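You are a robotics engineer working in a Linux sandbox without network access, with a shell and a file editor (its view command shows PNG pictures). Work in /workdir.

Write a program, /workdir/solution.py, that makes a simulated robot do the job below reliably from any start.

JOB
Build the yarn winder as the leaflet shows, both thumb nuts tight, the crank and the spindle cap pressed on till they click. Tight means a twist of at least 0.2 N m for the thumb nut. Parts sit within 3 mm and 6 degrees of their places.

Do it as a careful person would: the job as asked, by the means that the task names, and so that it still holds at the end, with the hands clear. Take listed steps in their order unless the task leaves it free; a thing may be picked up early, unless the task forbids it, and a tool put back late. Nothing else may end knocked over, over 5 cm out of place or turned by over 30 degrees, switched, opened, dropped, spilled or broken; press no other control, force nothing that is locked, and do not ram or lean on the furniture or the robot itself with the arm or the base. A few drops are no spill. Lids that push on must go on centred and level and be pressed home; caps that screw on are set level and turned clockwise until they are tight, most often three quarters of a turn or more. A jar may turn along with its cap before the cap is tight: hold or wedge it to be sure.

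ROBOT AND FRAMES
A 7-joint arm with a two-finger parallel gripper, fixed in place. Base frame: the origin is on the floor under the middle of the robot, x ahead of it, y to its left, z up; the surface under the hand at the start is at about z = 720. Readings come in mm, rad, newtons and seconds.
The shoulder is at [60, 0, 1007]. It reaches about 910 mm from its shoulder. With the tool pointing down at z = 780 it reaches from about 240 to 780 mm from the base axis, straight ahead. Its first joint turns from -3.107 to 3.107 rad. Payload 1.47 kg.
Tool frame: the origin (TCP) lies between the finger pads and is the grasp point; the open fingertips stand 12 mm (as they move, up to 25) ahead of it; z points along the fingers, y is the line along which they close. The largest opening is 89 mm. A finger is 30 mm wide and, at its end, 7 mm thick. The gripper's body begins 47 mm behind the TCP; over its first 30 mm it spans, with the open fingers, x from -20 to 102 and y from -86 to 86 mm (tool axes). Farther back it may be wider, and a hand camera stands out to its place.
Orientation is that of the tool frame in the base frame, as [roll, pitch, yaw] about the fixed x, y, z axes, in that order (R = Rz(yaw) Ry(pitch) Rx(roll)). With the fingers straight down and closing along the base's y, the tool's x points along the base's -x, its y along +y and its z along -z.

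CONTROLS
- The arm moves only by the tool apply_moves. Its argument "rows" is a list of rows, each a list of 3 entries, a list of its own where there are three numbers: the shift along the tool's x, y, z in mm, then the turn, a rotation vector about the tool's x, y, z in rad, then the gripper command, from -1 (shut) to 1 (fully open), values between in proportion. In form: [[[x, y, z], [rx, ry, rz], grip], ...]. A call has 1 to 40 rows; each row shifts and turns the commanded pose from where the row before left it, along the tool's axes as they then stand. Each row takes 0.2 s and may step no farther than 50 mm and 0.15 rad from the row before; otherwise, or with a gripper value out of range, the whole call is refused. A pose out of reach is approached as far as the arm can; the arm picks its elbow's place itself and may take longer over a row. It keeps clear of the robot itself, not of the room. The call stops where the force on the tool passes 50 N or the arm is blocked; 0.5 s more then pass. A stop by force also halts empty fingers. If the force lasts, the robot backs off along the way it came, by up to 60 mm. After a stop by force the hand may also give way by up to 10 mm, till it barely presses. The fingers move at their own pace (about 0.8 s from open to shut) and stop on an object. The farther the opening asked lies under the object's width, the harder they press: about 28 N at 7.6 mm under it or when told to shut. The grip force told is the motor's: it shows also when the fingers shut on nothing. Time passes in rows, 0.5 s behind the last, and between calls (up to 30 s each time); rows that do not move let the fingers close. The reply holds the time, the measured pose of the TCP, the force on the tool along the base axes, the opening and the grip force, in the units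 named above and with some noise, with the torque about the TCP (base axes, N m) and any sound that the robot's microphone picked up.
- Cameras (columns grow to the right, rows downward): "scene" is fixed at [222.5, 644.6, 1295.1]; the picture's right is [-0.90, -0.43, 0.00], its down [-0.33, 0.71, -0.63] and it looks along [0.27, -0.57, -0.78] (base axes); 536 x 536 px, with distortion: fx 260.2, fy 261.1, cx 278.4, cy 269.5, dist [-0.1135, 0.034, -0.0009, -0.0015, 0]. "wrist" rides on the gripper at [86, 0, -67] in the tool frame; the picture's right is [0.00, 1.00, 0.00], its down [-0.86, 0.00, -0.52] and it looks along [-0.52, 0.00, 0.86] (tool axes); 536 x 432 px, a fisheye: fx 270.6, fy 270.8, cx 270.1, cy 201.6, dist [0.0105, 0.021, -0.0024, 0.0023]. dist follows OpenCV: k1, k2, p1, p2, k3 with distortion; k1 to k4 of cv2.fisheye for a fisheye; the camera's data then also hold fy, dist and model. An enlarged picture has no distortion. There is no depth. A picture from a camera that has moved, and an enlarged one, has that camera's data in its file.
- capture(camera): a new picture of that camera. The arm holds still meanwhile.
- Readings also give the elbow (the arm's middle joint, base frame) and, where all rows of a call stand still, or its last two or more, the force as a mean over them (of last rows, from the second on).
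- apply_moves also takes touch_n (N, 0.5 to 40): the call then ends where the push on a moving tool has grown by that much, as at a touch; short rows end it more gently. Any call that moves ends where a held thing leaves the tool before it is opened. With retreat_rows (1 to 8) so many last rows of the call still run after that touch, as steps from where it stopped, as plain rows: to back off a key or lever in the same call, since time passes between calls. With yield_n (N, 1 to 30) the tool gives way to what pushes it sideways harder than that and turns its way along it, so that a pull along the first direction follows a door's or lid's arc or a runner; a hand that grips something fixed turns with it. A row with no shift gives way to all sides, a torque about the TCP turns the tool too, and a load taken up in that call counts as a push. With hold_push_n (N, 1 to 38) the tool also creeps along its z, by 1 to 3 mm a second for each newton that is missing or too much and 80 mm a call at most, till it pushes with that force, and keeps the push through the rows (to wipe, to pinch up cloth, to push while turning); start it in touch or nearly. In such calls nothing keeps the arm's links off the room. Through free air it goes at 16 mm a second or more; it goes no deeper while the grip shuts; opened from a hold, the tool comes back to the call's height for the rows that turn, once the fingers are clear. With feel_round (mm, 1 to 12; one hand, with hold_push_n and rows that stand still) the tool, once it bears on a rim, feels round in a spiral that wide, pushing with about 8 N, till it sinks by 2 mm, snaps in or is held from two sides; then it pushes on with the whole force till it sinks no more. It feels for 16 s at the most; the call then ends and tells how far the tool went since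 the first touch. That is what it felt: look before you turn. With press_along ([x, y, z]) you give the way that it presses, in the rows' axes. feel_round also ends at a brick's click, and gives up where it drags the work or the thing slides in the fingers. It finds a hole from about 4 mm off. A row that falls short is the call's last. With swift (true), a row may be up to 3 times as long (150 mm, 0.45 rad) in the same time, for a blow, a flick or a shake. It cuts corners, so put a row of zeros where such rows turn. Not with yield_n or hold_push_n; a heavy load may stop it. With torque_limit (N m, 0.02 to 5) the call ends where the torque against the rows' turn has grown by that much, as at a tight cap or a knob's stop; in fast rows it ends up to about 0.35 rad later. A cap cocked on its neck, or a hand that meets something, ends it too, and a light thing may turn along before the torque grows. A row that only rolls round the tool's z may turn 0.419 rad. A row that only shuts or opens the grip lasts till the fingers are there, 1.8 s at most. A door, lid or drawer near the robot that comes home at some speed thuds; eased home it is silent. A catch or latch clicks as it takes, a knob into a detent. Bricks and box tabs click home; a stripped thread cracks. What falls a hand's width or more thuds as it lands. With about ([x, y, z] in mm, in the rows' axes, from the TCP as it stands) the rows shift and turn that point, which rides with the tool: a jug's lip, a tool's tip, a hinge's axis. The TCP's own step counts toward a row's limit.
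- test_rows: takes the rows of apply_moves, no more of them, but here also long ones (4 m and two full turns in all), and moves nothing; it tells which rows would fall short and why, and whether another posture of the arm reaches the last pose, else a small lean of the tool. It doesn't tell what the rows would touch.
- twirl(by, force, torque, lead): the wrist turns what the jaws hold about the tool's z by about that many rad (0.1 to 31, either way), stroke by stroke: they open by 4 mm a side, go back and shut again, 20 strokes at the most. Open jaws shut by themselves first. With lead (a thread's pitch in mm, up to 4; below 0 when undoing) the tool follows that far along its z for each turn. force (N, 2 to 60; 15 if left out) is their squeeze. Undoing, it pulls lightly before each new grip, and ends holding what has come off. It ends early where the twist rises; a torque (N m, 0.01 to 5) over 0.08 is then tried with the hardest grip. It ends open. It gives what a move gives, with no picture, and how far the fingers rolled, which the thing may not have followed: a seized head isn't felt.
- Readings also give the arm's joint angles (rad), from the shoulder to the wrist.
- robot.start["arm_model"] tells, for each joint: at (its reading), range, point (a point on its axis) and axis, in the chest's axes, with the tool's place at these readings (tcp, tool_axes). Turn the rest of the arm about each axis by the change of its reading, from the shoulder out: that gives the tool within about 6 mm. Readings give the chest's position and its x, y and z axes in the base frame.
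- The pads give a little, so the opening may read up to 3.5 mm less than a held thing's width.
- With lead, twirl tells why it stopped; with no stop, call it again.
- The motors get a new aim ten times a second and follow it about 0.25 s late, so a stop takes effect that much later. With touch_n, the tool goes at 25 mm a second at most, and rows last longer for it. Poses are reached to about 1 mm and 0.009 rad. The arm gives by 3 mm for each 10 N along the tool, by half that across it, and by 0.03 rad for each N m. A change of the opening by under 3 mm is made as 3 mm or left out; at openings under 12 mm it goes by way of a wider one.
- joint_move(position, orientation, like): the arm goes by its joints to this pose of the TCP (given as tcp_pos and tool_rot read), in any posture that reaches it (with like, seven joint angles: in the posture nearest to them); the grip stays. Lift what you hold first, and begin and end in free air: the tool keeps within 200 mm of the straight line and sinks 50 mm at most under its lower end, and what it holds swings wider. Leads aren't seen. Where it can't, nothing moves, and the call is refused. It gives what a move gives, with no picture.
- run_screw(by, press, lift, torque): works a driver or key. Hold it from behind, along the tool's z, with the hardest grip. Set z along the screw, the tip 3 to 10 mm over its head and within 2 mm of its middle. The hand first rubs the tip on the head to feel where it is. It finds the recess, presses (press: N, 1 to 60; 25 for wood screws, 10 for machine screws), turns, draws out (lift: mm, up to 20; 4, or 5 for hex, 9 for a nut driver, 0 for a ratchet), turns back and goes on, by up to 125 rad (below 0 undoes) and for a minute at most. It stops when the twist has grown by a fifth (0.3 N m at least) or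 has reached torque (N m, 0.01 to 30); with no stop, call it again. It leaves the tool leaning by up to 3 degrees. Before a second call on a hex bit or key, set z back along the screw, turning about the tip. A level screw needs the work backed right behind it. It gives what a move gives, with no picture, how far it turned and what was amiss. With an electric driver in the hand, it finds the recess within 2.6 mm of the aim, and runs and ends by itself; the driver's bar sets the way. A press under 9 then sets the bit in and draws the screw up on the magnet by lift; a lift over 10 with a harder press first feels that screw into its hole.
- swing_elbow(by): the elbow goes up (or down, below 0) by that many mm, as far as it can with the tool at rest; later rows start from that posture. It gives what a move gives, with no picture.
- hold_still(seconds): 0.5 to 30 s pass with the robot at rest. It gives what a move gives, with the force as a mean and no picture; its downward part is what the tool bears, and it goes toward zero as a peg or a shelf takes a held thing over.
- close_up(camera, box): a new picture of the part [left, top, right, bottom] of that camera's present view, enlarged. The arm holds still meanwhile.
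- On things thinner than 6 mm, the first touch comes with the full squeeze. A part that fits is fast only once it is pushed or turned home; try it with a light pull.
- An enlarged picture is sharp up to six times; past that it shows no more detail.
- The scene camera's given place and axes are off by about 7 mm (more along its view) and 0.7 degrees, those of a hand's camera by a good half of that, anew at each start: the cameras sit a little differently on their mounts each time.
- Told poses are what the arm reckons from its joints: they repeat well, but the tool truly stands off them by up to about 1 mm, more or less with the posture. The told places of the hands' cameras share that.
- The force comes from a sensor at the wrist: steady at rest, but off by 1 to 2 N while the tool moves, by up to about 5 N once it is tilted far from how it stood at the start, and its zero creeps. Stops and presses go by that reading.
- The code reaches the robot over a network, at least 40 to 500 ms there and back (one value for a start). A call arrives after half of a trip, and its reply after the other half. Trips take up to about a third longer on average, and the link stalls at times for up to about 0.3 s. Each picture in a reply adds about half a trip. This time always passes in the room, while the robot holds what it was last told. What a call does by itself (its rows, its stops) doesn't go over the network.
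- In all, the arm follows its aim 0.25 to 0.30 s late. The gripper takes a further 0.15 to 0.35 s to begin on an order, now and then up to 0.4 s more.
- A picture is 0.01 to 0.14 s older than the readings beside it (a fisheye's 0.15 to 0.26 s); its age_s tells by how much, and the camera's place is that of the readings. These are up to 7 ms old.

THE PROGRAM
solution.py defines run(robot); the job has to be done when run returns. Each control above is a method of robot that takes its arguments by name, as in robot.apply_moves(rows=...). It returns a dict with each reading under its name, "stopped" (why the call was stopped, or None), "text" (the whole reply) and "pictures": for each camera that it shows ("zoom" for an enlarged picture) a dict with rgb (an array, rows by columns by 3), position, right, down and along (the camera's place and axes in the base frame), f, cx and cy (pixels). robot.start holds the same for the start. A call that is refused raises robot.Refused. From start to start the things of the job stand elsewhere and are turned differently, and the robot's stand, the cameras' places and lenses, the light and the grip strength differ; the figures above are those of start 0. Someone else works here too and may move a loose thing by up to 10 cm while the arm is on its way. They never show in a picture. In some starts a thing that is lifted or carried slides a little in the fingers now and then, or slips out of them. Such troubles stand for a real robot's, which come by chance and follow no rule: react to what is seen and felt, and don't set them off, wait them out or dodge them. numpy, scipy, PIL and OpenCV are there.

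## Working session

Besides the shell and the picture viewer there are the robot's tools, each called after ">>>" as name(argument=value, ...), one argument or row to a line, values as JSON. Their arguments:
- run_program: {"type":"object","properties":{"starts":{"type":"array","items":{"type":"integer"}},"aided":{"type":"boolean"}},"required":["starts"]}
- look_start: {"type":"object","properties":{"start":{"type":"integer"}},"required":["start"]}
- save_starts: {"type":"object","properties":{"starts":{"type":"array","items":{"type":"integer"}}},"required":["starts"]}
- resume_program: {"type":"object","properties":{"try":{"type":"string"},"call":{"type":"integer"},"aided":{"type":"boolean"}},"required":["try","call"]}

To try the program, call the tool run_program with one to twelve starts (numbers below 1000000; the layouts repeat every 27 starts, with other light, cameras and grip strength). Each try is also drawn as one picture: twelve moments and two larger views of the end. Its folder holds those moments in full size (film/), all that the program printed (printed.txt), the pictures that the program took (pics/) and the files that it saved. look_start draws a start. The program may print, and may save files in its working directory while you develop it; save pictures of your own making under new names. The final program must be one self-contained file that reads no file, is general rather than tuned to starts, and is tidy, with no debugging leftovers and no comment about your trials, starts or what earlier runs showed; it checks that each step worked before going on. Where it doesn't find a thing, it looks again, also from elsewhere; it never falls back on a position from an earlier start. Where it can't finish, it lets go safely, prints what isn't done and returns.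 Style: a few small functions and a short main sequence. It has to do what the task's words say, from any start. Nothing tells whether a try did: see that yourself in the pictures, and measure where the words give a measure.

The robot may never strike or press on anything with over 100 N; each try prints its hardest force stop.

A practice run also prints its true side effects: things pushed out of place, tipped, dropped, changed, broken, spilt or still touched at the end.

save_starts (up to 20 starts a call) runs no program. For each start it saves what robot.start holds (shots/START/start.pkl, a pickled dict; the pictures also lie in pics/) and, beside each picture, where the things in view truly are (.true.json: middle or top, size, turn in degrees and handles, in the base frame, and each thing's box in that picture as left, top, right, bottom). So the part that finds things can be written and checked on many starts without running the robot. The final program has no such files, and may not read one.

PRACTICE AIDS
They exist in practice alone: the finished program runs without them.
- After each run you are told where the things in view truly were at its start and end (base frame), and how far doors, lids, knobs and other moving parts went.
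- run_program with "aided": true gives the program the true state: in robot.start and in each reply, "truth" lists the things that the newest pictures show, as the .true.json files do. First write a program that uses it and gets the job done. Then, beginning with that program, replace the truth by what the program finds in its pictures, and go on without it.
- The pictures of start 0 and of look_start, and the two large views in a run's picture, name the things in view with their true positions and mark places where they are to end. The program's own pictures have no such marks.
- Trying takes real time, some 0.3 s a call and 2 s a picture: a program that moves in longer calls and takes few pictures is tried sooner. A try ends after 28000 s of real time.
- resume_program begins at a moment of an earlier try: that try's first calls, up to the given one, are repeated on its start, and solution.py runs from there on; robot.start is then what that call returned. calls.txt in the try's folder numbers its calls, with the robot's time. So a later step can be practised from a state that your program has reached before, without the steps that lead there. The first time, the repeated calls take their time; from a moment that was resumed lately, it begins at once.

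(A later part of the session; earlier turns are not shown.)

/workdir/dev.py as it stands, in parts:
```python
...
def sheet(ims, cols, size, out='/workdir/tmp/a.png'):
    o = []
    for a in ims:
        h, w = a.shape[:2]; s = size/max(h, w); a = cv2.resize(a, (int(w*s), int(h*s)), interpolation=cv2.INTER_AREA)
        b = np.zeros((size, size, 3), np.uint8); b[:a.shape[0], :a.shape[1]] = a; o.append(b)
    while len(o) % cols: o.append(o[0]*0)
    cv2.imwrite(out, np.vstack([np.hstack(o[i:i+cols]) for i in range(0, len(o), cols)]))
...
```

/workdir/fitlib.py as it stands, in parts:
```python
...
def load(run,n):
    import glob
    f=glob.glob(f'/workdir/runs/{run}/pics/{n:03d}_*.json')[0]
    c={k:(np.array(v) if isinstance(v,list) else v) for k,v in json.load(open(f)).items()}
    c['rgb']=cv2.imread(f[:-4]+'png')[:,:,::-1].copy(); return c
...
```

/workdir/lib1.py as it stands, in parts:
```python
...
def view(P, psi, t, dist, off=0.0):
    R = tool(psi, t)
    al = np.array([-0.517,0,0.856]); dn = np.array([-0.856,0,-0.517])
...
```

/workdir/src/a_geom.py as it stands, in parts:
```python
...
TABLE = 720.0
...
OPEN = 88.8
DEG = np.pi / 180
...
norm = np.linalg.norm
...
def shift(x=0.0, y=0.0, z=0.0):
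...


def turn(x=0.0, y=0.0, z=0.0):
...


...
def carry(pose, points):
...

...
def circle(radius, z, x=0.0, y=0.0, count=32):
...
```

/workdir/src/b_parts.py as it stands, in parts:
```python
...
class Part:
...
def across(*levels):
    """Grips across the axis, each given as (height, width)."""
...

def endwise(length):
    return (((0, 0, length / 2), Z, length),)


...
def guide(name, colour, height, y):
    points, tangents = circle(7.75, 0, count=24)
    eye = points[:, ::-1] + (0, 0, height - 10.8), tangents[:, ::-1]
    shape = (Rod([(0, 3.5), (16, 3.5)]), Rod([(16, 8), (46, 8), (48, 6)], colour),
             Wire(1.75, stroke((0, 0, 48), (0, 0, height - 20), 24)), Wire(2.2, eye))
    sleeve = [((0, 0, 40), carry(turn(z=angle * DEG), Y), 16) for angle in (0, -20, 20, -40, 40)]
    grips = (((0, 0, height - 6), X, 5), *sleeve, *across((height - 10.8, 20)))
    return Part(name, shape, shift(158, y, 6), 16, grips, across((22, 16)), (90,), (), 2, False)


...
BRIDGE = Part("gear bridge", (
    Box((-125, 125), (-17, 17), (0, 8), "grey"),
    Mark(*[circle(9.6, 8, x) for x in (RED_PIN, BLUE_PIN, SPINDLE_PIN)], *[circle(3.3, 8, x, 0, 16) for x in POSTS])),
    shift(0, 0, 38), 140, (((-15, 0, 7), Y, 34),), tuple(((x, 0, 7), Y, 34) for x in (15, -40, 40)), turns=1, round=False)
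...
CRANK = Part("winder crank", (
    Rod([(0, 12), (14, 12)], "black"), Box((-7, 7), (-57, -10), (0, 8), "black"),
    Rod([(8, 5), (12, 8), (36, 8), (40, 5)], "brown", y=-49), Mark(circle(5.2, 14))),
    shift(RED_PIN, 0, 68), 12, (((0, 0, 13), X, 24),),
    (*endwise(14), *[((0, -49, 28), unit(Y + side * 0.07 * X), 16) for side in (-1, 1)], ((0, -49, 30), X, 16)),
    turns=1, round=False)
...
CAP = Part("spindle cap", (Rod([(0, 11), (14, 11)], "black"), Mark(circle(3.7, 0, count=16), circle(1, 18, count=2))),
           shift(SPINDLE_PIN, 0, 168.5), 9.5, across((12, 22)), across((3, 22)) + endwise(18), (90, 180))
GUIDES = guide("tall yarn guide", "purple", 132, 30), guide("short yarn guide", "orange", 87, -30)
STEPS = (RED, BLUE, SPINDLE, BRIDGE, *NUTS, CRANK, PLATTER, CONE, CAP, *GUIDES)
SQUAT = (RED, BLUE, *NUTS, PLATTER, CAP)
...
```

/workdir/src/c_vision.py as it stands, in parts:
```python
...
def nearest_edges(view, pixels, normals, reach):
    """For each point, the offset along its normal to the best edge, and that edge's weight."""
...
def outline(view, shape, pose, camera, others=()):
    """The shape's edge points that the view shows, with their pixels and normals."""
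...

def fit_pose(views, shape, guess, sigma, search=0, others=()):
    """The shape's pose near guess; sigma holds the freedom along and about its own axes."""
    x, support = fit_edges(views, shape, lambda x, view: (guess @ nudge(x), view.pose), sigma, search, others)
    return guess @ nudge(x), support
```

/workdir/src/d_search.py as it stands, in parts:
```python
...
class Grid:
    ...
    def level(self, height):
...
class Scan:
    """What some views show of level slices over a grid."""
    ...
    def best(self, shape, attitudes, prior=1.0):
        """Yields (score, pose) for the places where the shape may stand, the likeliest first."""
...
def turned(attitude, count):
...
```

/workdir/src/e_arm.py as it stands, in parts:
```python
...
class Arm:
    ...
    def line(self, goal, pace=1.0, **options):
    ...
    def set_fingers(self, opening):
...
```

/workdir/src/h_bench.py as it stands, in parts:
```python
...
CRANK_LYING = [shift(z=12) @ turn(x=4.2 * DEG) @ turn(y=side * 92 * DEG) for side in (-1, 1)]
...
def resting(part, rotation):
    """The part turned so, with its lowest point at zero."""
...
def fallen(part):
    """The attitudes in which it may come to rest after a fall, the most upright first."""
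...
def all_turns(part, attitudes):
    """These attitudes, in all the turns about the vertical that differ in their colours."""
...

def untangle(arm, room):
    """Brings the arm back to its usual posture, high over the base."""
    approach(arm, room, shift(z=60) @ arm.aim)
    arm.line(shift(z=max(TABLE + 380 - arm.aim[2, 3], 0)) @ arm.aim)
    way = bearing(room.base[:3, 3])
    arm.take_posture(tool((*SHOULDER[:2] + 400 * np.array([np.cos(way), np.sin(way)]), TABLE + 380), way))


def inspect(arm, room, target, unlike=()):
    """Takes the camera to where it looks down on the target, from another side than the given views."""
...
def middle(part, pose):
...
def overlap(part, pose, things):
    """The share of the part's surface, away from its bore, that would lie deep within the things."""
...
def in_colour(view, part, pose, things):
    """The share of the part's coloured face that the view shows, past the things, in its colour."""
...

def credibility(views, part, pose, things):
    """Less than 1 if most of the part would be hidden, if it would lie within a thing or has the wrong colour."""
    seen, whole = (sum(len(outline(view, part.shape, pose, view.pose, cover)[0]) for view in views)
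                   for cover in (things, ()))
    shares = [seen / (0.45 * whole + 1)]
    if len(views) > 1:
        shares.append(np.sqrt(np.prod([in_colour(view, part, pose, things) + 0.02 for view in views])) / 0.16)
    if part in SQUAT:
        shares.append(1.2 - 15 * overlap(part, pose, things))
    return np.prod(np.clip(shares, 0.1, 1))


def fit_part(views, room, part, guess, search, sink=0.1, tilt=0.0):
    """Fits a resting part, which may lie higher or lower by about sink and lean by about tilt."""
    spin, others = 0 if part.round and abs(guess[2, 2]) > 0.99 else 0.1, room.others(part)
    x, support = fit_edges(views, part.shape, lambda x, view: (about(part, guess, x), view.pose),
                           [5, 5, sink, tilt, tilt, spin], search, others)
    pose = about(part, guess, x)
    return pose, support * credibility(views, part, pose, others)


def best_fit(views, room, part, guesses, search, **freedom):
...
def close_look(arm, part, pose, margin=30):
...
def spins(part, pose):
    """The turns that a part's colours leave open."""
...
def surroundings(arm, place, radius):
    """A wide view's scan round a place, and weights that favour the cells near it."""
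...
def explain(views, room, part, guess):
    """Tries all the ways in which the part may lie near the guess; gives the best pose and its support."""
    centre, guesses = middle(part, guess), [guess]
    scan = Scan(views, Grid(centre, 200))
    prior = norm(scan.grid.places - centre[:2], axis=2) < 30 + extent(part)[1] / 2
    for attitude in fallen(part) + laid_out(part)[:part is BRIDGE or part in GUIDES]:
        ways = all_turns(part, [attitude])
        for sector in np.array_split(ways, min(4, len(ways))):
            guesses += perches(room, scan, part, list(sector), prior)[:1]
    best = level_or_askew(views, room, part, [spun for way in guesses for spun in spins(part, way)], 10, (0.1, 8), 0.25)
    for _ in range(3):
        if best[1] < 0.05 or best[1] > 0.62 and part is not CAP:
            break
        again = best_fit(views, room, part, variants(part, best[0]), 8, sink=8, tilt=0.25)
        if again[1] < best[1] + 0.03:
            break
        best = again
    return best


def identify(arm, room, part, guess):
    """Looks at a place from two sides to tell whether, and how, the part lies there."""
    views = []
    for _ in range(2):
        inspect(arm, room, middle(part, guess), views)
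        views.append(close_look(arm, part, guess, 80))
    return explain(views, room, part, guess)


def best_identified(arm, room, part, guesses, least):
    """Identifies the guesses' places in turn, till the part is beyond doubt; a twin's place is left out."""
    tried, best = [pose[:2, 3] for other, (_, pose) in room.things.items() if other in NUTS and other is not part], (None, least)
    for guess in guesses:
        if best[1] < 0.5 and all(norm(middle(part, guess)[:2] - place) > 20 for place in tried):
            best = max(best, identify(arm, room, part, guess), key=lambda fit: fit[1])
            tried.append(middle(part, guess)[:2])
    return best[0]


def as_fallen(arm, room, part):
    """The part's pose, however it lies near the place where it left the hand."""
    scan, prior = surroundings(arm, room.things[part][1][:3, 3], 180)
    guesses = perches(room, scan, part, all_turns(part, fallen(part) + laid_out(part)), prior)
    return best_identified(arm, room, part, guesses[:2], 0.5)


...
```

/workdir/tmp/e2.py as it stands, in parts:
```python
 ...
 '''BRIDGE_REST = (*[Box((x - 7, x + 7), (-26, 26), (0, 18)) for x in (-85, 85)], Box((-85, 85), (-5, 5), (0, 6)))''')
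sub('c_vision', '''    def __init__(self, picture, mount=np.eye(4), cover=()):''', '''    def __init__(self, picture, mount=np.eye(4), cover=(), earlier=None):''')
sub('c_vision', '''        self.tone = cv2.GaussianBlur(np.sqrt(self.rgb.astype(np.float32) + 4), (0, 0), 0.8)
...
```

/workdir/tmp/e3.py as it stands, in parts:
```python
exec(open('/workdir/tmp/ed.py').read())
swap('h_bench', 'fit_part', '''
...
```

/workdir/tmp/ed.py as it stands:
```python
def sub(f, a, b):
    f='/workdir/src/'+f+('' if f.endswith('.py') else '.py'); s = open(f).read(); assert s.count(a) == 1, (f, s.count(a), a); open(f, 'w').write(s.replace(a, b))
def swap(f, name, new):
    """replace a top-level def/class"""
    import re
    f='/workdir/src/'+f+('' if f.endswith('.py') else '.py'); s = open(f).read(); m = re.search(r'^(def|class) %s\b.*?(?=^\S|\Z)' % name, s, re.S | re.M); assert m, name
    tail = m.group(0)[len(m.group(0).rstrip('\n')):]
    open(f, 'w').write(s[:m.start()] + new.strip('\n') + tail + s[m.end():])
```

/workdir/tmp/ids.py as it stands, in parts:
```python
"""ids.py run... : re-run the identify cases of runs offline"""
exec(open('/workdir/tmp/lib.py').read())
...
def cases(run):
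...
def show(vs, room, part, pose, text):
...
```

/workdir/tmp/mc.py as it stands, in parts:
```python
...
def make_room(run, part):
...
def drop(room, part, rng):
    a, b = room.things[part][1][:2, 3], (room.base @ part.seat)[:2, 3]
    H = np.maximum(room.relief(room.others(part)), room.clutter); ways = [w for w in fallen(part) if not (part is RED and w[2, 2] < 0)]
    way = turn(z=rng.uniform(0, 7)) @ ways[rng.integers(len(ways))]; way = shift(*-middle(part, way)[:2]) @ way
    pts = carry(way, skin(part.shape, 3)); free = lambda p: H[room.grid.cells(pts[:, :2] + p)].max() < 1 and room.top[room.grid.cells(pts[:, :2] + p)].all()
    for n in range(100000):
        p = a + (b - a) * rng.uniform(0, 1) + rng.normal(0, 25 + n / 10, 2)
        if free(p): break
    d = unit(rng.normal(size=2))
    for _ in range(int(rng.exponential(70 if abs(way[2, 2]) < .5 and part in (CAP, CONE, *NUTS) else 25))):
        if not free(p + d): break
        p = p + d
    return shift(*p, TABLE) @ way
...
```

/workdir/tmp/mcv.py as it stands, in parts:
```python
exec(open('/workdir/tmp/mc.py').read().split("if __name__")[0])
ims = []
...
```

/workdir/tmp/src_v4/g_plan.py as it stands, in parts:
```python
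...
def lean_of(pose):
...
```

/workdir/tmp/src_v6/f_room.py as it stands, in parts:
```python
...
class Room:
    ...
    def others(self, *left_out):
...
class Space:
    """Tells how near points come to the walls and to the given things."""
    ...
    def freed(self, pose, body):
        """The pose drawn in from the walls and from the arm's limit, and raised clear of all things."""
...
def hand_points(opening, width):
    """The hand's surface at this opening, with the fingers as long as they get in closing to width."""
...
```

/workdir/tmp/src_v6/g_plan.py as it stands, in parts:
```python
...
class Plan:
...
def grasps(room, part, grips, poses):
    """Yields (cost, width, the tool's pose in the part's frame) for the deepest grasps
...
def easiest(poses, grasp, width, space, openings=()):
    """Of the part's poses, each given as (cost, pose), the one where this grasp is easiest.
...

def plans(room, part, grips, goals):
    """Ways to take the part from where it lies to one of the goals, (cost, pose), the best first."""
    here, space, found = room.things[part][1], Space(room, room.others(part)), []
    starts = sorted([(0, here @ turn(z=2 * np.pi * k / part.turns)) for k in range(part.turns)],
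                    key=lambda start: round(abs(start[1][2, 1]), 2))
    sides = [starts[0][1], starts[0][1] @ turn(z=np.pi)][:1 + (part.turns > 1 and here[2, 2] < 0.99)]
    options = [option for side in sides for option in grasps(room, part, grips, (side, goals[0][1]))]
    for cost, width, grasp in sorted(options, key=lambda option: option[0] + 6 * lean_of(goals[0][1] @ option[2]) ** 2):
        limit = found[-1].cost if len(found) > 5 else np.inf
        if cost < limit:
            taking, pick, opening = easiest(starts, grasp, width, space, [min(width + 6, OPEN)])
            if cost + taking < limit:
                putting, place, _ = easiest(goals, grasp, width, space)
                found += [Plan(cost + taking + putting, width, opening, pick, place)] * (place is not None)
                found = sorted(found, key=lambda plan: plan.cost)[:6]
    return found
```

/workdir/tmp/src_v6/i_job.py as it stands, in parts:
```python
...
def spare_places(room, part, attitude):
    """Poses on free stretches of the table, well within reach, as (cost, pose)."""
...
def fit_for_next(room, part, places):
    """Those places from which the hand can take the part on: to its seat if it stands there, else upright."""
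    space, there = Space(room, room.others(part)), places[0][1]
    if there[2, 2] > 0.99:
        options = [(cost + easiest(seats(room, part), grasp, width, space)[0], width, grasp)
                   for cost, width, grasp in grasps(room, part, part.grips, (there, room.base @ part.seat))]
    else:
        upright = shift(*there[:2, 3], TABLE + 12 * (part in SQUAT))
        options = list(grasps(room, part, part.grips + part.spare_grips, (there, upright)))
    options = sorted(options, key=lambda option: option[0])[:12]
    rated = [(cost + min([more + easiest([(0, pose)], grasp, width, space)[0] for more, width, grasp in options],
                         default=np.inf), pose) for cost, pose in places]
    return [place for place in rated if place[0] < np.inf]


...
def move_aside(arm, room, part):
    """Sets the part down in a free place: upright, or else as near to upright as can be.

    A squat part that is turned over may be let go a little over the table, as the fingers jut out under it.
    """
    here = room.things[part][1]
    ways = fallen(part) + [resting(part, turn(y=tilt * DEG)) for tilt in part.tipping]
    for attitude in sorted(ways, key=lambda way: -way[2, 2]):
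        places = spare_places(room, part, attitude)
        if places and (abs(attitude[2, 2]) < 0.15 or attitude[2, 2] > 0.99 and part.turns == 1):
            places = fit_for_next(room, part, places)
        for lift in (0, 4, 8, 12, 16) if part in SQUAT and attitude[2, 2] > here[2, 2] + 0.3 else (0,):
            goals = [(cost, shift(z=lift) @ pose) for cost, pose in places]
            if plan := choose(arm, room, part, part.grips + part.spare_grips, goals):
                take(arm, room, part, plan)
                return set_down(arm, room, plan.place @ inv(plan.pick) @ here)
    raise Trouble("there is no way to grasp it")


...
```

View /workdir/tmp/a.png

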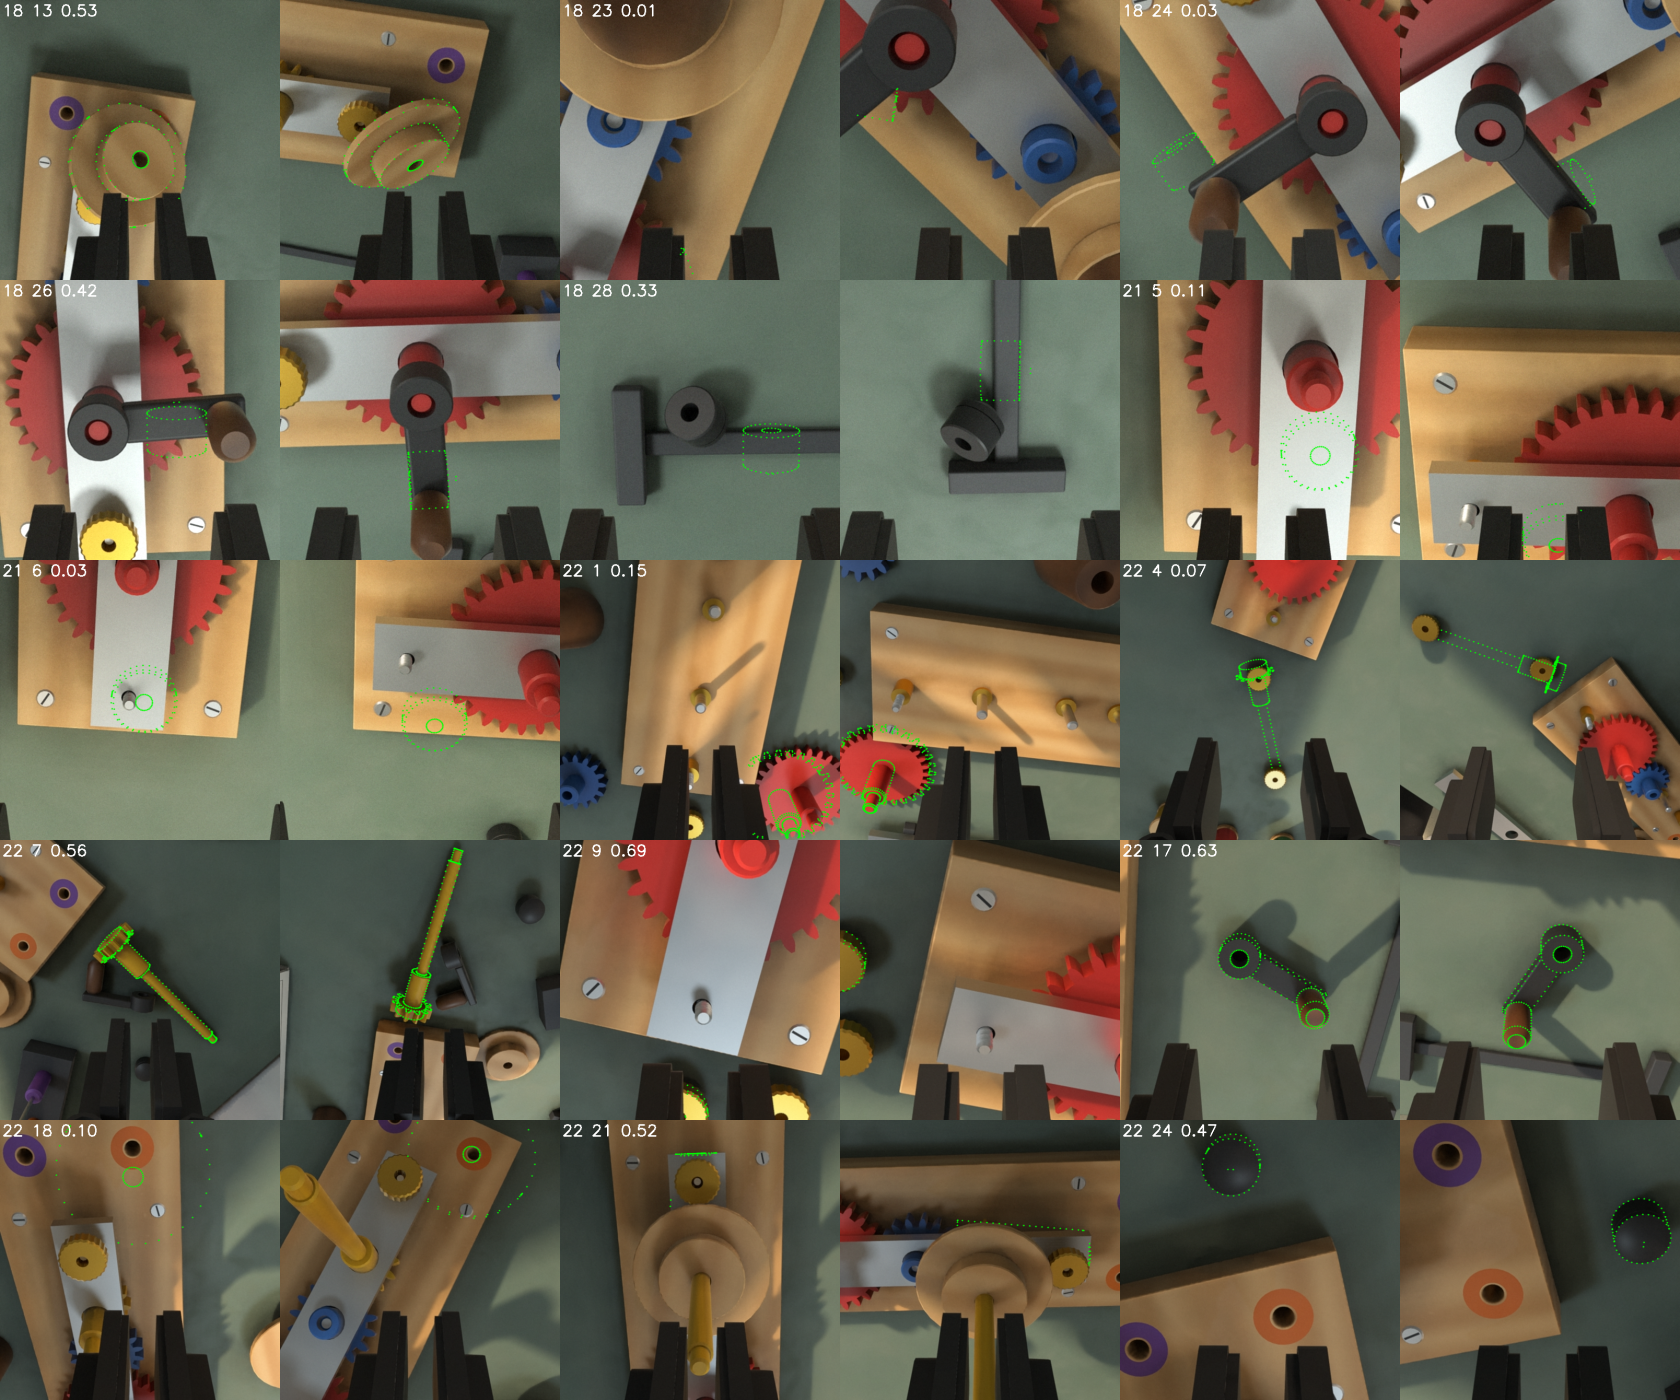

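```bash
cd /workdir && cat > tmp/e4.py <<'E'
exec(open('/workdir/tmp/ed.py').read())
sub('c_vision', '''def fit_pose(''', '''def least_support(view, shape, pose, others):
    """The share of the outline that is found, for the direction in which it is found least."""
    points, pixels, normals = outline(view, shape, pose, view.pose, others)
    if len(points) < 8:
        return 0.0
    scale = max(view.focal[0] / norm((pose - view.pose)[:3, 3]), 2)
    offsets, weights = nearest_edges(view, pixels, normals, max(2, scale))
    facing = (normals @ circle(1, 0, count=16)[0][:8, :2].T) ** 4
    return np.min((weights * (abs(offsets) < 0.6 * scale)) @ facing / (facing.sum(0) + 1))


def fit_pose(''')
E
python3 tmp/e4.py
cat > tmp/col.py <<'E'
exec(open('/workdir/tmp/ids.py').read().split("if __name__")[0])
for run in sys.argv[1:]:
    for k, room, part, vs, num in cases(run):
        if num[-1] < .4: continue
        ways = [shift(*num[3:6]) @ w for w in turned(turn(y=num[6] * DEG), 24 if 10 < num[6] < 170 or part in (BRIDGE, CRANK) else 1)]
        if part is CRANK and num[6] > 50: ways = [shift(*num[3:5], TABLE) @ w for w in all_turns(part, CRANK_LYING)]
        pose, sup = best_fit(vs, room, part, [s for w in ways for s in (spins(part, w) if len(ways) < 2 else [w])], 6, sink=1, tilt=.05)
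        print(run[-2:], k, part.name[-8:], num[6:], '%.2f' % sup, ['%.2f' % least_support(v, part.shape, pose, room.others(part)) for v in vs], flush=True)
E
export OMP_NUM_THREADS=1 OPENBLAS_NUM_THREADS=1; (python3 tmp/col.py 025_start18 > tmp/o3.txt 2>&1 &) ; timeout 560 python3 tmp/col.py 025_start21 025_start22 > tmp/o2.txt 2>&1; cat tmp/o3.txt tmp/o2.txt | tr -d "'[]," | paste - - 
```

```text
18 1 red gear 0.0 0.74 0.74 0.81 0.67	18 3 lue gear 0.0 0.77 0.77 0.72 0.85
18 4 dle gear 97.0 0.53 0.46 0.54 0.32	18 5 r bridge 1.0 0.64 0.18 0.26 0.25
18 6 humb nut 178.0 0.79 0.77 0.84 0.74	18 7 humb nut 178.0 0.78 0.77 0.86 0.74
18 8 humb nut 179.0 0.79 0.79 0.88 0.77	18 9 humb nut 88.0 0.69 0.69 0.83 0.67
18 10 humb nut 0.0 0.88 0.88 0.90 0.86	18 11 er crank 91.0 0.56 0.57 0.65 0.71
18 13  platter 140.0 0.41 0.40 0.43 0.29	18 19  platter 180.0 0.65 0.71 0.91 0.91
18 20  platter 1.0 0.48 0.48 0.63 0.73	18 21  platter 1.0 0.56 0.56 0.80 0.73
18 22 ing cone 0.0 0.69 0.69 0.68 0.62	18 24 ndle cap 76.0 0.52 0.06 0.29 0.06
18 25 ndle cap 111.0 0.66 0.04 0.15 0.48	18 26 ndle cap 109.0 0.7 0.06 0.00 0.28
18 27 ndle cap 84.0 0.41 0.41 0.08 0.20	18 28 ndle cap 38.0 0.64 0.62 0.53 0.74
18 29 ndle cap 1.0 0.72 0.72 0.54 0.71	18 31 rn guide 0.0 0.77 0.76 0.65 0.61
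18 32 rn guide 89.0 0.63 0.45 0.51 0.54	21 1 red gear 0.0 0.67 0.68 0.77 0.66
21 2 lue gear 0.0 0.63 0.63 0.78 0.74	21 3 dle gear 0.0 0.54 0.59 0.74 0.79
21 4 r bridge 7.0 0.75 0.51 0.31 0.45	21 5 humb nut 99.0 0.64 0.20 0.23 0.27
21 7 humb nut 179.0 0.78 0.79 0.81 0.85	21 8 humb nut 176.0 0.62 0.60 0.89 0.75
21 9 humb nut 180.0 0.65 0.62 0.86 0.75	21 10 humb nut 90.0 0.65 0.70 0.84 0.70
21 11 humb nut 0.0 0.77 0.79 0.90 0.80	21 13 humb nut 0.0 0.74 0.80 0.83 0.91
21 14 er crank 92.0 0.53 0.52 0.49 0.73	21 16  platter 0.0 0.64 0.64 0.58 0.81
21 17 ing cone 98.0 0.64 0.63 0.78 0.70	21 18 ing cone 98.0 0.59 0.59 0.65 0.59
21 19 ndle cap 0.0 0.74 0.74 0.55 0.77	21 20 rn guide 79.0 0.55 0.51 0.67 0.68
21 21 rn guide 90.0 0.48 0.35 0.50 0.42	21 22 rn guide 90.0 0.48 0.37 0.52 0.50
21 23 rn guide 90.0 0.62 0.36 0.45 0.46	22 1 red gear 129.0 0.6 0.08 0.10 0.10
22 2 red gear 0.0 0.64 0.65 0.71 0.69	22 3 lue gear 0.0 0.68 0.68 0.79 0.74
22 5 dle gear 1.0 0.51 0.57 0.69 0.63	22 7 dle gear 97.0 0.55 0.18 0.04 0.01
22 8 r bridge 0.0 0.76 0.71 0.90 0.89	22 9 humb nut 56.0 0.55 0.46 0.16 0.42
22 10 humb nut 0.0 0.78 0.85 0.85 0.81	22 11 humb nut 3.0 0.9 0.89 0.91 0.89
22 12 humb nut 179.0 0.69 0.65 0.83 0.75	22 13 humb nut 179.0 0.79 0.78 0.84 0.75
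22 14 humb nut 179.0 0.78 0.79 0.86 0.75	22 15 humb nut 0.0 0.8 0.82 0.85 0.83
22 16 er crank 0.0 0.54 0.39 0.43 0.40	22 17 er crank 1.0 0.63 0.62 0.71 0.70
22 19  platter 178.0 0.65 0.69 0.86 0.82	22 20  platter 0.0 0.6 0.59 0.66 0.83
22 22 ing cone 97.0 0.64 0.63 0.51 0.56	22 23 ing cone 0.0 0.78 0.78 0.74 0.77
22 24 ndle cap 1.0 0.47 0.47 0.23 0.62	22 25 ndle cap 1.0 0.68 0.68 0.59 0.75
22 26 rn guide 90.0 0.57 0.57 0.64 0.78	22 27 rn guide 90.0 0.62 0.60 0.63 0.59
```

```bash
cd /workdir && cat > tmp/e5.py <<'E'
exec(open('/workdir/tmp/ed.py').read())
swap('h_bench', 'credibility', '''
def credibility(views, part, pose, things):
    """Less than 1 if most of the part would be hidden or if it would lie within a thing.

    Two views also have to show its colour, and its outline all round.
    """
    seen, whole = (sum(len(outline(view, part.shape, pose, view.pose, cover)[0]) for view in views)
                   for cover in (things, ()))
    shares = [seen / (0.45 * whole + 1)]
    if part in SQUAT:
        shares.append(1.2 - 15 * overlap(part, pose, things))
    if len(views) > 1:
        shares.append(np.sqrt(np.prod([in_colour(view, part, pose, things) + 0.02 for view in views])) / 0.16)
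        shares.append(np.mean([least_support(view, part.shape, pose, things) for view in views]) / 0.42)
    return np.prod(np.clip(shares, 0.3, 1))
''')
swap('h_bench', 'identify', '''
def identify(arm, room, part, guess):
    """Looks at a place from two sides to tell whether, and how, the part lies there.

    If it seems to lie off the middle of the views, it is looked at anew.
    """
    for _ in range(2):
        views, centre = [], middle(part, guess)
        for _ in range(2):
            inspect(arm, room, centre, views)
            views.append(close_look(arm, part, guess, 80))
        guess, support = explain(views, room, part, guess)
        if not 0.08 < support < 0.62 or norm(middle(part, guess) - centre) < 25:
            break
    return guess, support


def open_wide(arm, room):
    """Lifts the empty hand to where it has room, and opens it so that the fingers hide little."""
    arm.line(Space(room, room.others()).freed(arm.aim, hand_points(int(OPEN), 20)))
    arm.set_fingers(OPEN)
''')
sub('h_bench', '''    scan, prior = surroundings(arm, room.things[part][1][:3, 3], 180)''', '''    open_wide(arm, room)
    scan, prior = surroundings(arm, room.things[part][1][:3, 3], 180)''')
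sub('h_bench', '''    untangle(arm, room)
    scan = Scan(overview''', '''    untangle(arm, room)
    arm.set_fingers(OPEN)
    scan = Scan(overview''')
sub('h_bench', '''        if best[1] < 0.05 or best[1] > 0.62 and part is not CAP:''', '''        if best[1] < 0.02 or best[1] > 0.62 and part is not CAP:''')
sub('h_bench', '''        if again[1] < best[1] + 0.03:''', '''        if again[1] < 1.06 * best[1]:''')
E
python3 tmp/e5.py; export OMP_NUM_THREADS=1 OPENBLAS_NUM_THREADS=1; (python3 tmp/ids.py 025_start19:1,3,4,5 025_start21:20,21,22,23 025_start22:21,24,26 > tmp/o3.txt 2>&1 &) ; python3 tmp/ids.py 025_start18:4,5,11,13,20,23,24,26,27,28,29,30,32 | cut -c10-150; cut -c10-150 tmp/o3.txt
```

```text
18 4 spindle gear old [544.41, 133.61, 742.15, 97.0, 0.53] new [544.5 133.6 742.2] 97 0.53 37s 
18 5 gear bridge old [423.0, 203.55, 731.2, 1.0, 0.64] new [423.  203.5 731.2] 1 0.64 19s 
18 11 winder crank old [551.67, 129.9, 732.91, 91.0, 0.56] new [551.7 129.9 732.9] 91 0.56 56s 
18 13 cone platter old [599.34, 238.77, 781.28, 140.0, 0.41] new [596.7 249.5 766.5] 39 0.54 30s   <<<<
18 20 cone platter old [270.63, 388.08, 720.82, 1.0, 0.48] new [270.7 388.2 739.6] 175 0.50 33s   <<<<
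18 23 spindle cap old [472.68, 355.27, 757.51, 9.0, 0.36] new [470.4 355.8 753. ] 90 0.01 3s   <<<<
18 24 spindle cap old [462.38, 383.13, 773.92, 76.0, 0.52] new [422.2 355.7 753. ] 90 0.01 4s   <<<<
18 26 spindle cap old [458.4, 386.32, 792.41, 109.0, 0.7] new [457.7 376.4 790.3] 57 0.17 26s   <<<<
18 27 spindle cap old [311.81, 436.17, 720.69, 84.0, 0.41] new [286.4 454.5 721.5] 17 0.54 11s   <<<<
18 28 spindle cap old [397.09, 254.18, 725.36, 38.0, 0.64] new [400.3 262.  738.1] 141 0.69 18s   <<<<
18 29 spindle cap old [355.59, 436.54, 720.73, 1.0, 0.72] new [355.6 436.5 720.7] 0 0.72 10s 
18 30 tall yarn guide old [604.14, 68.14, 749.99, 0.0, 0.16] new [607.8  66.9 760.4] 5 0.09 51s   <<<<
18 32 tall yarn guide old [592.16, 161.43, 728.29, 89.0, 0.63] new [592.2 161.4 728.4] 89 0.61 23s 
19 1 red gear old [319.48, 492.5, 734.35, 4.0, 0.3] new [320.  492.1 737.2] 9 0.79 32s   <<<<
19 3 red gear old [516.05, 426.77, 719.23, 0.0, 0.03] new [516.2 427.1 719.2] 0 0.00 7s 
19 4 red gear old [322.16, 490.7, 759.65, 131.0, 0.18] new [321.  492.3 738.6] 8 0.78 32s   <<<<
19 5 red gear old [314.6, 494.13, 737.29, 2.0, 0.29] new [320.2 492.4 737.7] 9 0.75 43s   <<<<
21 20 tall yarn guide old [686.27, 148.93, 724.42, 79.0, 0.55] new [685.3 148.7 723.3] 76 0.58 44s 
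21 21 tall yarn guide old [604.03, 74.9, 727.95, 90.0, 0.48] new [604.   74.8 728. ] 90 0.52 27s 
21 22 tall yarn guide old [603.86, 74.7, 727.92, 90.0, 0.48] new [603.9  74.6 727.9] 90 0.47 40s 
21 23 tall yarn guide old [603.98, 74.89, 728.54, 90.0, 0.62] new [604.   74.9 728.5] 90 0.63 24s 
22 21 winding cone old [486.79, 499.73, 739.41, 3.0, 0.23] new [544.3 364.3 765.3] 97 0.02 5s   <<<<
22 24 spindle cap old [615.2, 291.44, 718.89, 1.0, 0.47] new [615.2 291.4 718.9] 1 0.46 11s 
22 26 tall yarn guide old [587.78, 256.23, 727.93, 90.0, 0.57] new [587.8 256.2 727.9] 90 0.57 23s 
```

```bash
cd /workdir && cat > tmp/t7.py <<'E'
exec(open('/workdir/tmp/ids.py').read().split("if __name__")[0])
ims = []
for k, room, part, vs, num in cases('025_start18'):
    if k in (20, 21):
        for g in (shift(*num[3:6]), shift(270.7, 388.2, 739.6) @ turn(x=np.pi)):
            pose, sup = best_fit(vs, room, part, [g], 5, sink=8, tilt=.25)
            print(k, pose[:3, 3], pose[2, 2], sup, [(least_support(v, part.shape, pose, room.others(part)), in_colour(v, part, pose, room.others(part))) for v in vs])
            ims += show(vs, room, part, pose, '%.2f' % sup)
sheet(ims, 4, 420)
E
python3 tmp/t7.py
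```

```text
20 [270.62 388.08 720.81] 0.9999722301316918 0.4888745485074844 [(np.float64(0.6466160122108492), np.float32(0.5945064)), (np.float64(0.7291283100837527), np.float32(0.68568105))]
20 [270.78 388.24 739.76] -0.9965182055578654 0.4403458080147889 [(np.float64(0.4224065062818017), np.float32(0.66348463)), (np.float64(0.4027239233200199), np.float32(0.6874789))]
21 [270.64 387.87 720.09] 0.9999619111625913 0.5604703532576973 [(np.float64(0.7959174073667846), np.float32(0.73269004)), (np.float64(0.7334849148804992), np.float32(0.59537053))]
21 [270.67 387.83 738.33] -0.9967941566686254 0.37137573150362974 [(np.float64(0.4008934873020248), np.float32(0.70211476)), (np.float64(0.42367228587357436), np.float32(0.6655286))]
```

View /workdir/tmp/a.png

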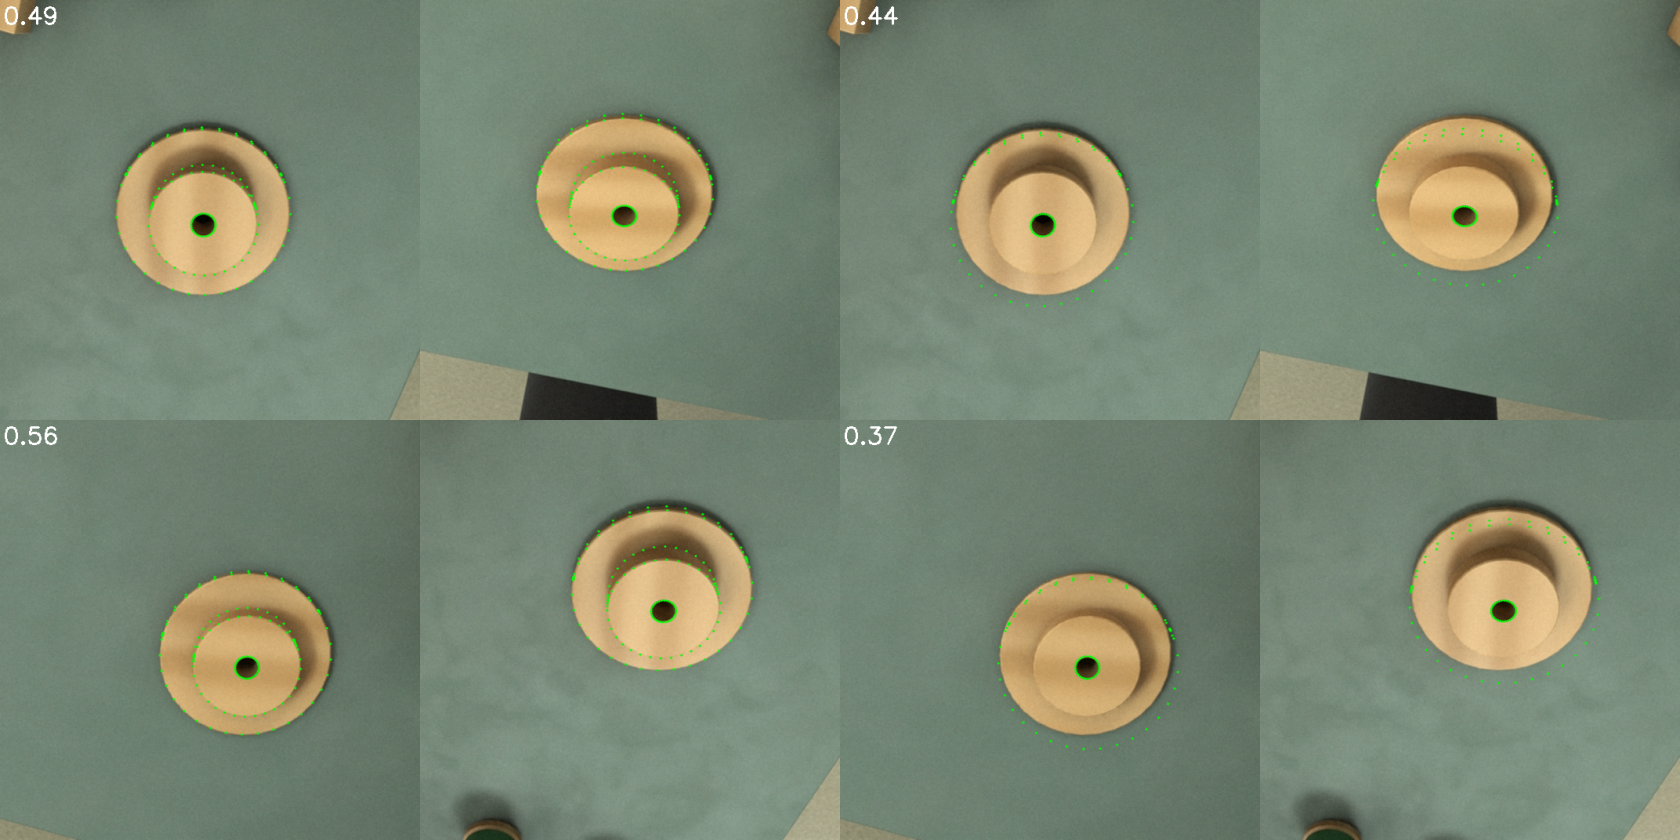

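```bash
cd /workdir && cat > tmp/e6.py <<'E'
exec(open('/workdir/tmp/ed.py').read())
swap('h_bench', 'credibility', '''
def credit(views, part, pose, things, support):
    """The fit's support, cut down if most of the part would be hidden or if it would lie within a thing.

    Two views also have to show its colour, and its outline all round.
    """
    seen, whole = (sum(len(outline(view, part.shape, pose, view.pose, cover)[0]) for view in views)
                   for cover in (things, ()))
    shares = [seen / (0.45 * whole + 1)]
    if part in SQUAT:
        shares.append(1.2 - 15 * overlap(part, pose, things))
    if len(views) > 1:
        colour = np.sqrt(np.prod([in_colour(view, part, pose, things) + 0.02 for view in views]))
        all_round = np.mean([least_support(view, part.shape, pose, things) for view in views])
        support, shares = (support + all_round) / 2, shares + [colour / 0.16, all_round / 0.42]
    return support * np.prod(np.clip(shares, 0.3, 1))
''')
sub('h_bench', '''    return pose, support * credibility(views, part, pose, others)''', '''    return pose, credit(views, part, pose, others, support)''')
sub('b_parts', '''    sleeve = [((0, 0, 40), carry(turn(z=angle * DEG), Y), 16) for angle in (0, -20, 20, -40, 40)]
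    grips = (((0, 0, height - 6), X, 5), *sleeve, *across((height - 10.8, 20)))
    return Part(name, shape, shift(158, y, 6), 16, grips, across((22, 16)), (90,), (), 2, False)''',
'''    grips = (((0, 0, height - 6), X, 5), *all_across((40, 16), (height - 32, 3.5)), *across((height - 10.8, 20)))
    return Part(name, shape, shift(158, y, 6), 16, grips, all_across((22, 16)), (90,), (), 2, False)''')
sub('b_parts', '''def endwise(''', '''def all_across(*levels):
    """The same from all sides, for a part that is round there but not elsewhere."""
    return tuple((point, carry(way, line), width) for point, line, width in across(*levels)
                 for way in [turn(z=angle * DEG) for angle in range(0, 180, 20)])


def endwise(''')
sub('i_job', '''    if there[2, 2] > 0.99:
        options''', '''    if there[2, 2] > 0.99 or part in GUIDES:
        options''')
sub('i_job', '''    """Those places from which the hand can take the part on: to its seat if it stands there, else upright."""''',
'''    """Those places from which the hand can take the part on: to its seat, or at least upright."""''')
sub('i_job', '''    ways = fallen(part) + [resting(part, turn(y=tilt * DEG)) for tilt in part.tipping]
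''', '''    ways = fallen(part) + [resting(part, turn(y=tilt * DEG)) for tilt in part.tipping]
    if part in GUIDES:
        ways = [resting(part, ways[0] @ turn(z=np.arctan2(here[2, 1], -here[2, 0])))]
''')
s = open('/workdir/tmp/mc.py').read()
s = s.replace("way = turn(z=rng.uniform(0, 7)) @ ways[rng.integers(len(ways))];", "way = turn(z=rng.uniform(0, 7)) @ ways[rng.integers(len(ways))]; way = resting(part, way @ turn(z=rng.uniform(0, 7) * rng.integers(2))) if part in GUIDES else way;")
open('/workdir/tmp/mc.py', 'w').write(s)
E
python3 tmp/e6.py; python3 - <<'E'
exec(open('/workdir/dev.py').read())
for r in (0, .5, -1, 2):
    here = turn(z=1) @ turn(y=np.pi/2) @ turn(z=r); print(r, np.arctan2(here[2, 1], -here[2, 0]))
E
cat tmp/mc.sh; time bash tmp/mc.sh 10 11 24 5
```

```text
0 0.0
0.5 0.5
-1 -1.0
2 1.9999999999999998
export OMP_NUM_THREADS=1 OPENBLAS_NUM_THREADS=1; cd /workdir
timeout 570 python3 tmp/mc.py $1 $3 ${4:-0} $5 > tmp/mc_a.txt 2>&1 &
timeout 570 python3 tmp/mc.py $2 $3 ${4:-0} $5 > tmp/mc_b.txt 2>&1; wait
cat tmp/mc_a.txt tmp/mc_b.txt | cut -c1-170
    FAIL 10 022_start1 tilt 90 [288.  62.] r749 []
    FAIL 14 024_start13 tilt 90 [ 356. -157.] r668 []
    FAIL 21 023_start8 tilt 90 [ 261. -106.] r543 []
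tall yarn guide {90: '21/24 (1.2 steps)'} 142s
    FAIL 5 024_start13 tilt 90 [ 221. -101.] r610 []
    FAIL 6 024_start15 tilt 90 [316. -79.] r625 []
    FAIL 8 023_start7 tilt 90 [193. -78.] r521 []
    FAIL 10 024_start12 tilt 90 [208. -58.] r609 []
    FAIL 16 023_start6 tilt 90 [ 159. -143.] r486 []
    FAIL 20 022_start1 tilt 90 [ 246. -155.] r536 []
short yarn guide {90: '18/24 (1.1 steps)'} 156s
real	2m36.556s
user	4m57.364s
sys	0m0.284s
```

```bash
cd /workdir && cat tmp/mcv.py; python3 tmp/mcv.py 10 11
```

```text
exec(open('/workdir/tmp/mc.py').read().split("if __name__")[0])
ims = []
for i in map(int, sys.argv[1].split(',')):
    for run, P, n in pickle.load(open(f'/workdir/tmp/fails{i}.pkl', 'rb')):
        if n: continue
        part = STEPS[i]; room = make_room(run, part); room.things[part] = part.shape, P
        H = np.maximum(room.relief(room.others()), room.clutter)
        im = cv2.applyColorMap(np.clip(np.sqrt(H)*15, 0, 255).astype(np.uint8), cv2.COLORMAP_TURBO); im[~room.top] //= 3
        for nn, o in room.walls: im[room.grid.places @ nn[:2] < o] = 200
        im[room.relief([(part.shape, P)]) > 0] = 255
        a, b = room.grid.cells(middle(part, P)); im = cv2.copyMakeBorder(im, 80, 80, 80, 80, 0)[a:a+160, b:b+160][::-1, ::-1]
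        im = cv2.resize(im, None, fx=2, fy=2, interpolation=cv2.INTER_NEAREST); cv2.putText(im, '%s %s t%.0f' % (part.name[-9:], run[-2:], np.arccos(np.clip(P[2,2],-1,1))/DEG), (2, 14), 0, .5, (255,255,255)); ims.append(im)
sheet(ims[:20], 5, 300)
```

View /workdir/tmp/a.png

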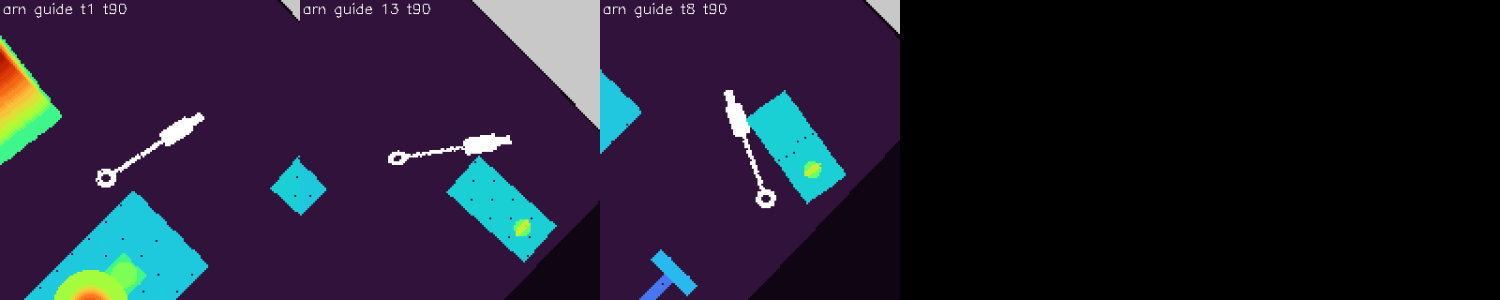

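```bash
cd /workdir && cat > tmp/t8.py <<'E'
exec(open('/workdir/tmp/mc.py').read().split("if __name__")[0])
for i in (10, 11):
  for run, P, n in pickle.load(open(f'/workdir/tmp/fails{i}.pkl', 'rb')):
    part = STEPS[i]; room = make_room(run, part); room.things[part] = part.shape, P
    att = resting(part, fallen(part)[0] @ turn(z=np.arctan2(P[2, 1], -P[2, 0])))
    places = spare_places(room, part, att); p2 = fit_for_next(room, part, places)
    pl = plans(room, part, part.grips + part.spare_grips, places)
    G = list(grasps(room, part, part.grips + part.spare_grips, (P, places[0][1])))
    print(i, 'roll %.0f' % (np.arctan2(P[2, 1], -P[2, 0]) / DEG), len(places), len(p2), [(round(p.cost), p.width) for p in pl[:3]], {w: sum(g[1] == w for g in G) for w in (3.5, 5, 16, 20)})
E
python3 tmp/t8.py
```

```text
10 roll 0 120 81 [] {3.5: 32, 5: 0, 16: 128, 20: 64}
10 roll -48 120 0 [(18, 3.5), (18, 3.5), (19, 3.5)] {3.5: 6, 5: 0, 16: 20, 20: 0}
10 roll 8 120 0 [(21, 3.5), (22, 20), (24, 20)] {3.5: 6, 5: 0, 16: 28, 20: 10}
11 roll 29 120 0 [(18, 16), (18, 16), (18, 16)] {3.5: 0, 5: 0, 16: 20, 20: 0}
11 roll -167 120 0 [(17, 16), (17, 16), (17, 16)] {3.5: 0, 5: 0, 16: 28, 20: 0}
11 roll 13 120 0 [] {3.5: 0, 5: 0, 16: 28, 20: 0}
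11 roll 1 120 103 [] {3.5: 5, 5: 0, 16: 112, 20: 56}
11 roll 54 120 0 [(13, 16), (13, 16), (14, 16)] {3.5: 4, 5: 0, 16: 36, 20: 0}
11 roll -149 120 0 [] {3.5: 0, 5: 0, 16: 0, 20: 0}
```

```bash
cd /workdir && cat > tmp/e7.py <<'E'
exec(open('/workdir/tmp/ed.py').read())
sub('b_parts', '''    grips = (((0, 0, height - 6), X, 5), *all_across((40, 16), (height - 32, 3.5)), *across((height - 10.8, 20)))
    return Part(name, shape, shift(158, y, 6), 16, grips, all_across((22, 16)), (90,), (), 2, False)''',
'''    sleeve = [((0, 0, 40), carry(turn(z=angle * DEG), Y), 16) for angle in (0, -20, 20, -40, 40)]
    grips = (((0, 0, height - 6), X, 5), *sleeve, *across((height - 32, 3.5)))
    spare_grips = across((22, 16), (height - 55, 3.5), (height - 10.8, 20))
    return Part(name, shape, shift(158, y, 6), 16, grips, spare_grips, (90,), (), 2, False)''')
s = open('/workdir/src/b_parts.py').read(); i = s.index('def all_across'); j = s.index('def endwise'); open('/workdir/src/b_parts.py', 'w').write(s[:i] + s[j:])
sub('i_job', '''    if part in GUIDES:
        ways = [resting(part, ways[0] @ turn(z=np.arctan2(here[2, 1], -here[2, 0])))]
''', '')
swap('g_plan', 'plans', '''
def plans(room, part, grips, goals):
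    """Ways to take the part from where it lies to one of the goals, (cost, pose), the best first.

    A turned part that has fallen over is planned for as if it were rolled till its y is level.
    """
    here, space, found = room.things[part][1], Space(room, room.others(part)), []
    over = part.turns > 1 and abs(here[2, 2]) < 0.99
    roll = turn(z=-np.arctan2(here[2, 1], -here[2, 0]) * over)
    starts = [(0, here @ roll @ turn(z=2 * np.pi * k / part.turns)) for k in range(part.turns)]
    goals = [(cost, pose @ roll if pose[2, 2] > 0.99 else pose) for cost, pose in goals]
    sides = [starts[0][1], starts[0][1] @ turn(z=np.pi)][:1 + (part.turns > 1 and here[2, 2] < 0.99)]
    options = [option for side in sides for option in grasps(room, part, grips, (side, goals[0][1]))]
    for cost, width, grasp in sorted(options, key=lambda option: option[0] + 6 * lean_of(goals[0][1] @ option[2]) ** 2):
        limit = found[-1].cost if len(found) > 5 else np.inf
        if cost < limit:
            taking, pick, opening = easiest(starts, grasp, width, space, [min(width + 6, OPEN)])
            if cost + taking < limit:
                putting, place, _ = easiest(goals, grasp, width, space)
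                found += [Plan(cost + taking + putting, width, opening, pick, place)] * (place is not None)
                found = sorted(found, key=lambda plan: plan.cost)[:6]
    return found
''')
E
python3 tmp/e7.py; sed -n '/^def plans/,$p' src/g_plan.py | head -5
```

```text
def plans(room, part, grips, goals):
    """Ways to take the part from where it lies to one of the goals, (cost, pose), the best first.

    A turned part that has fallen over is planned for as if it were rolled till its y is level.
    """
```

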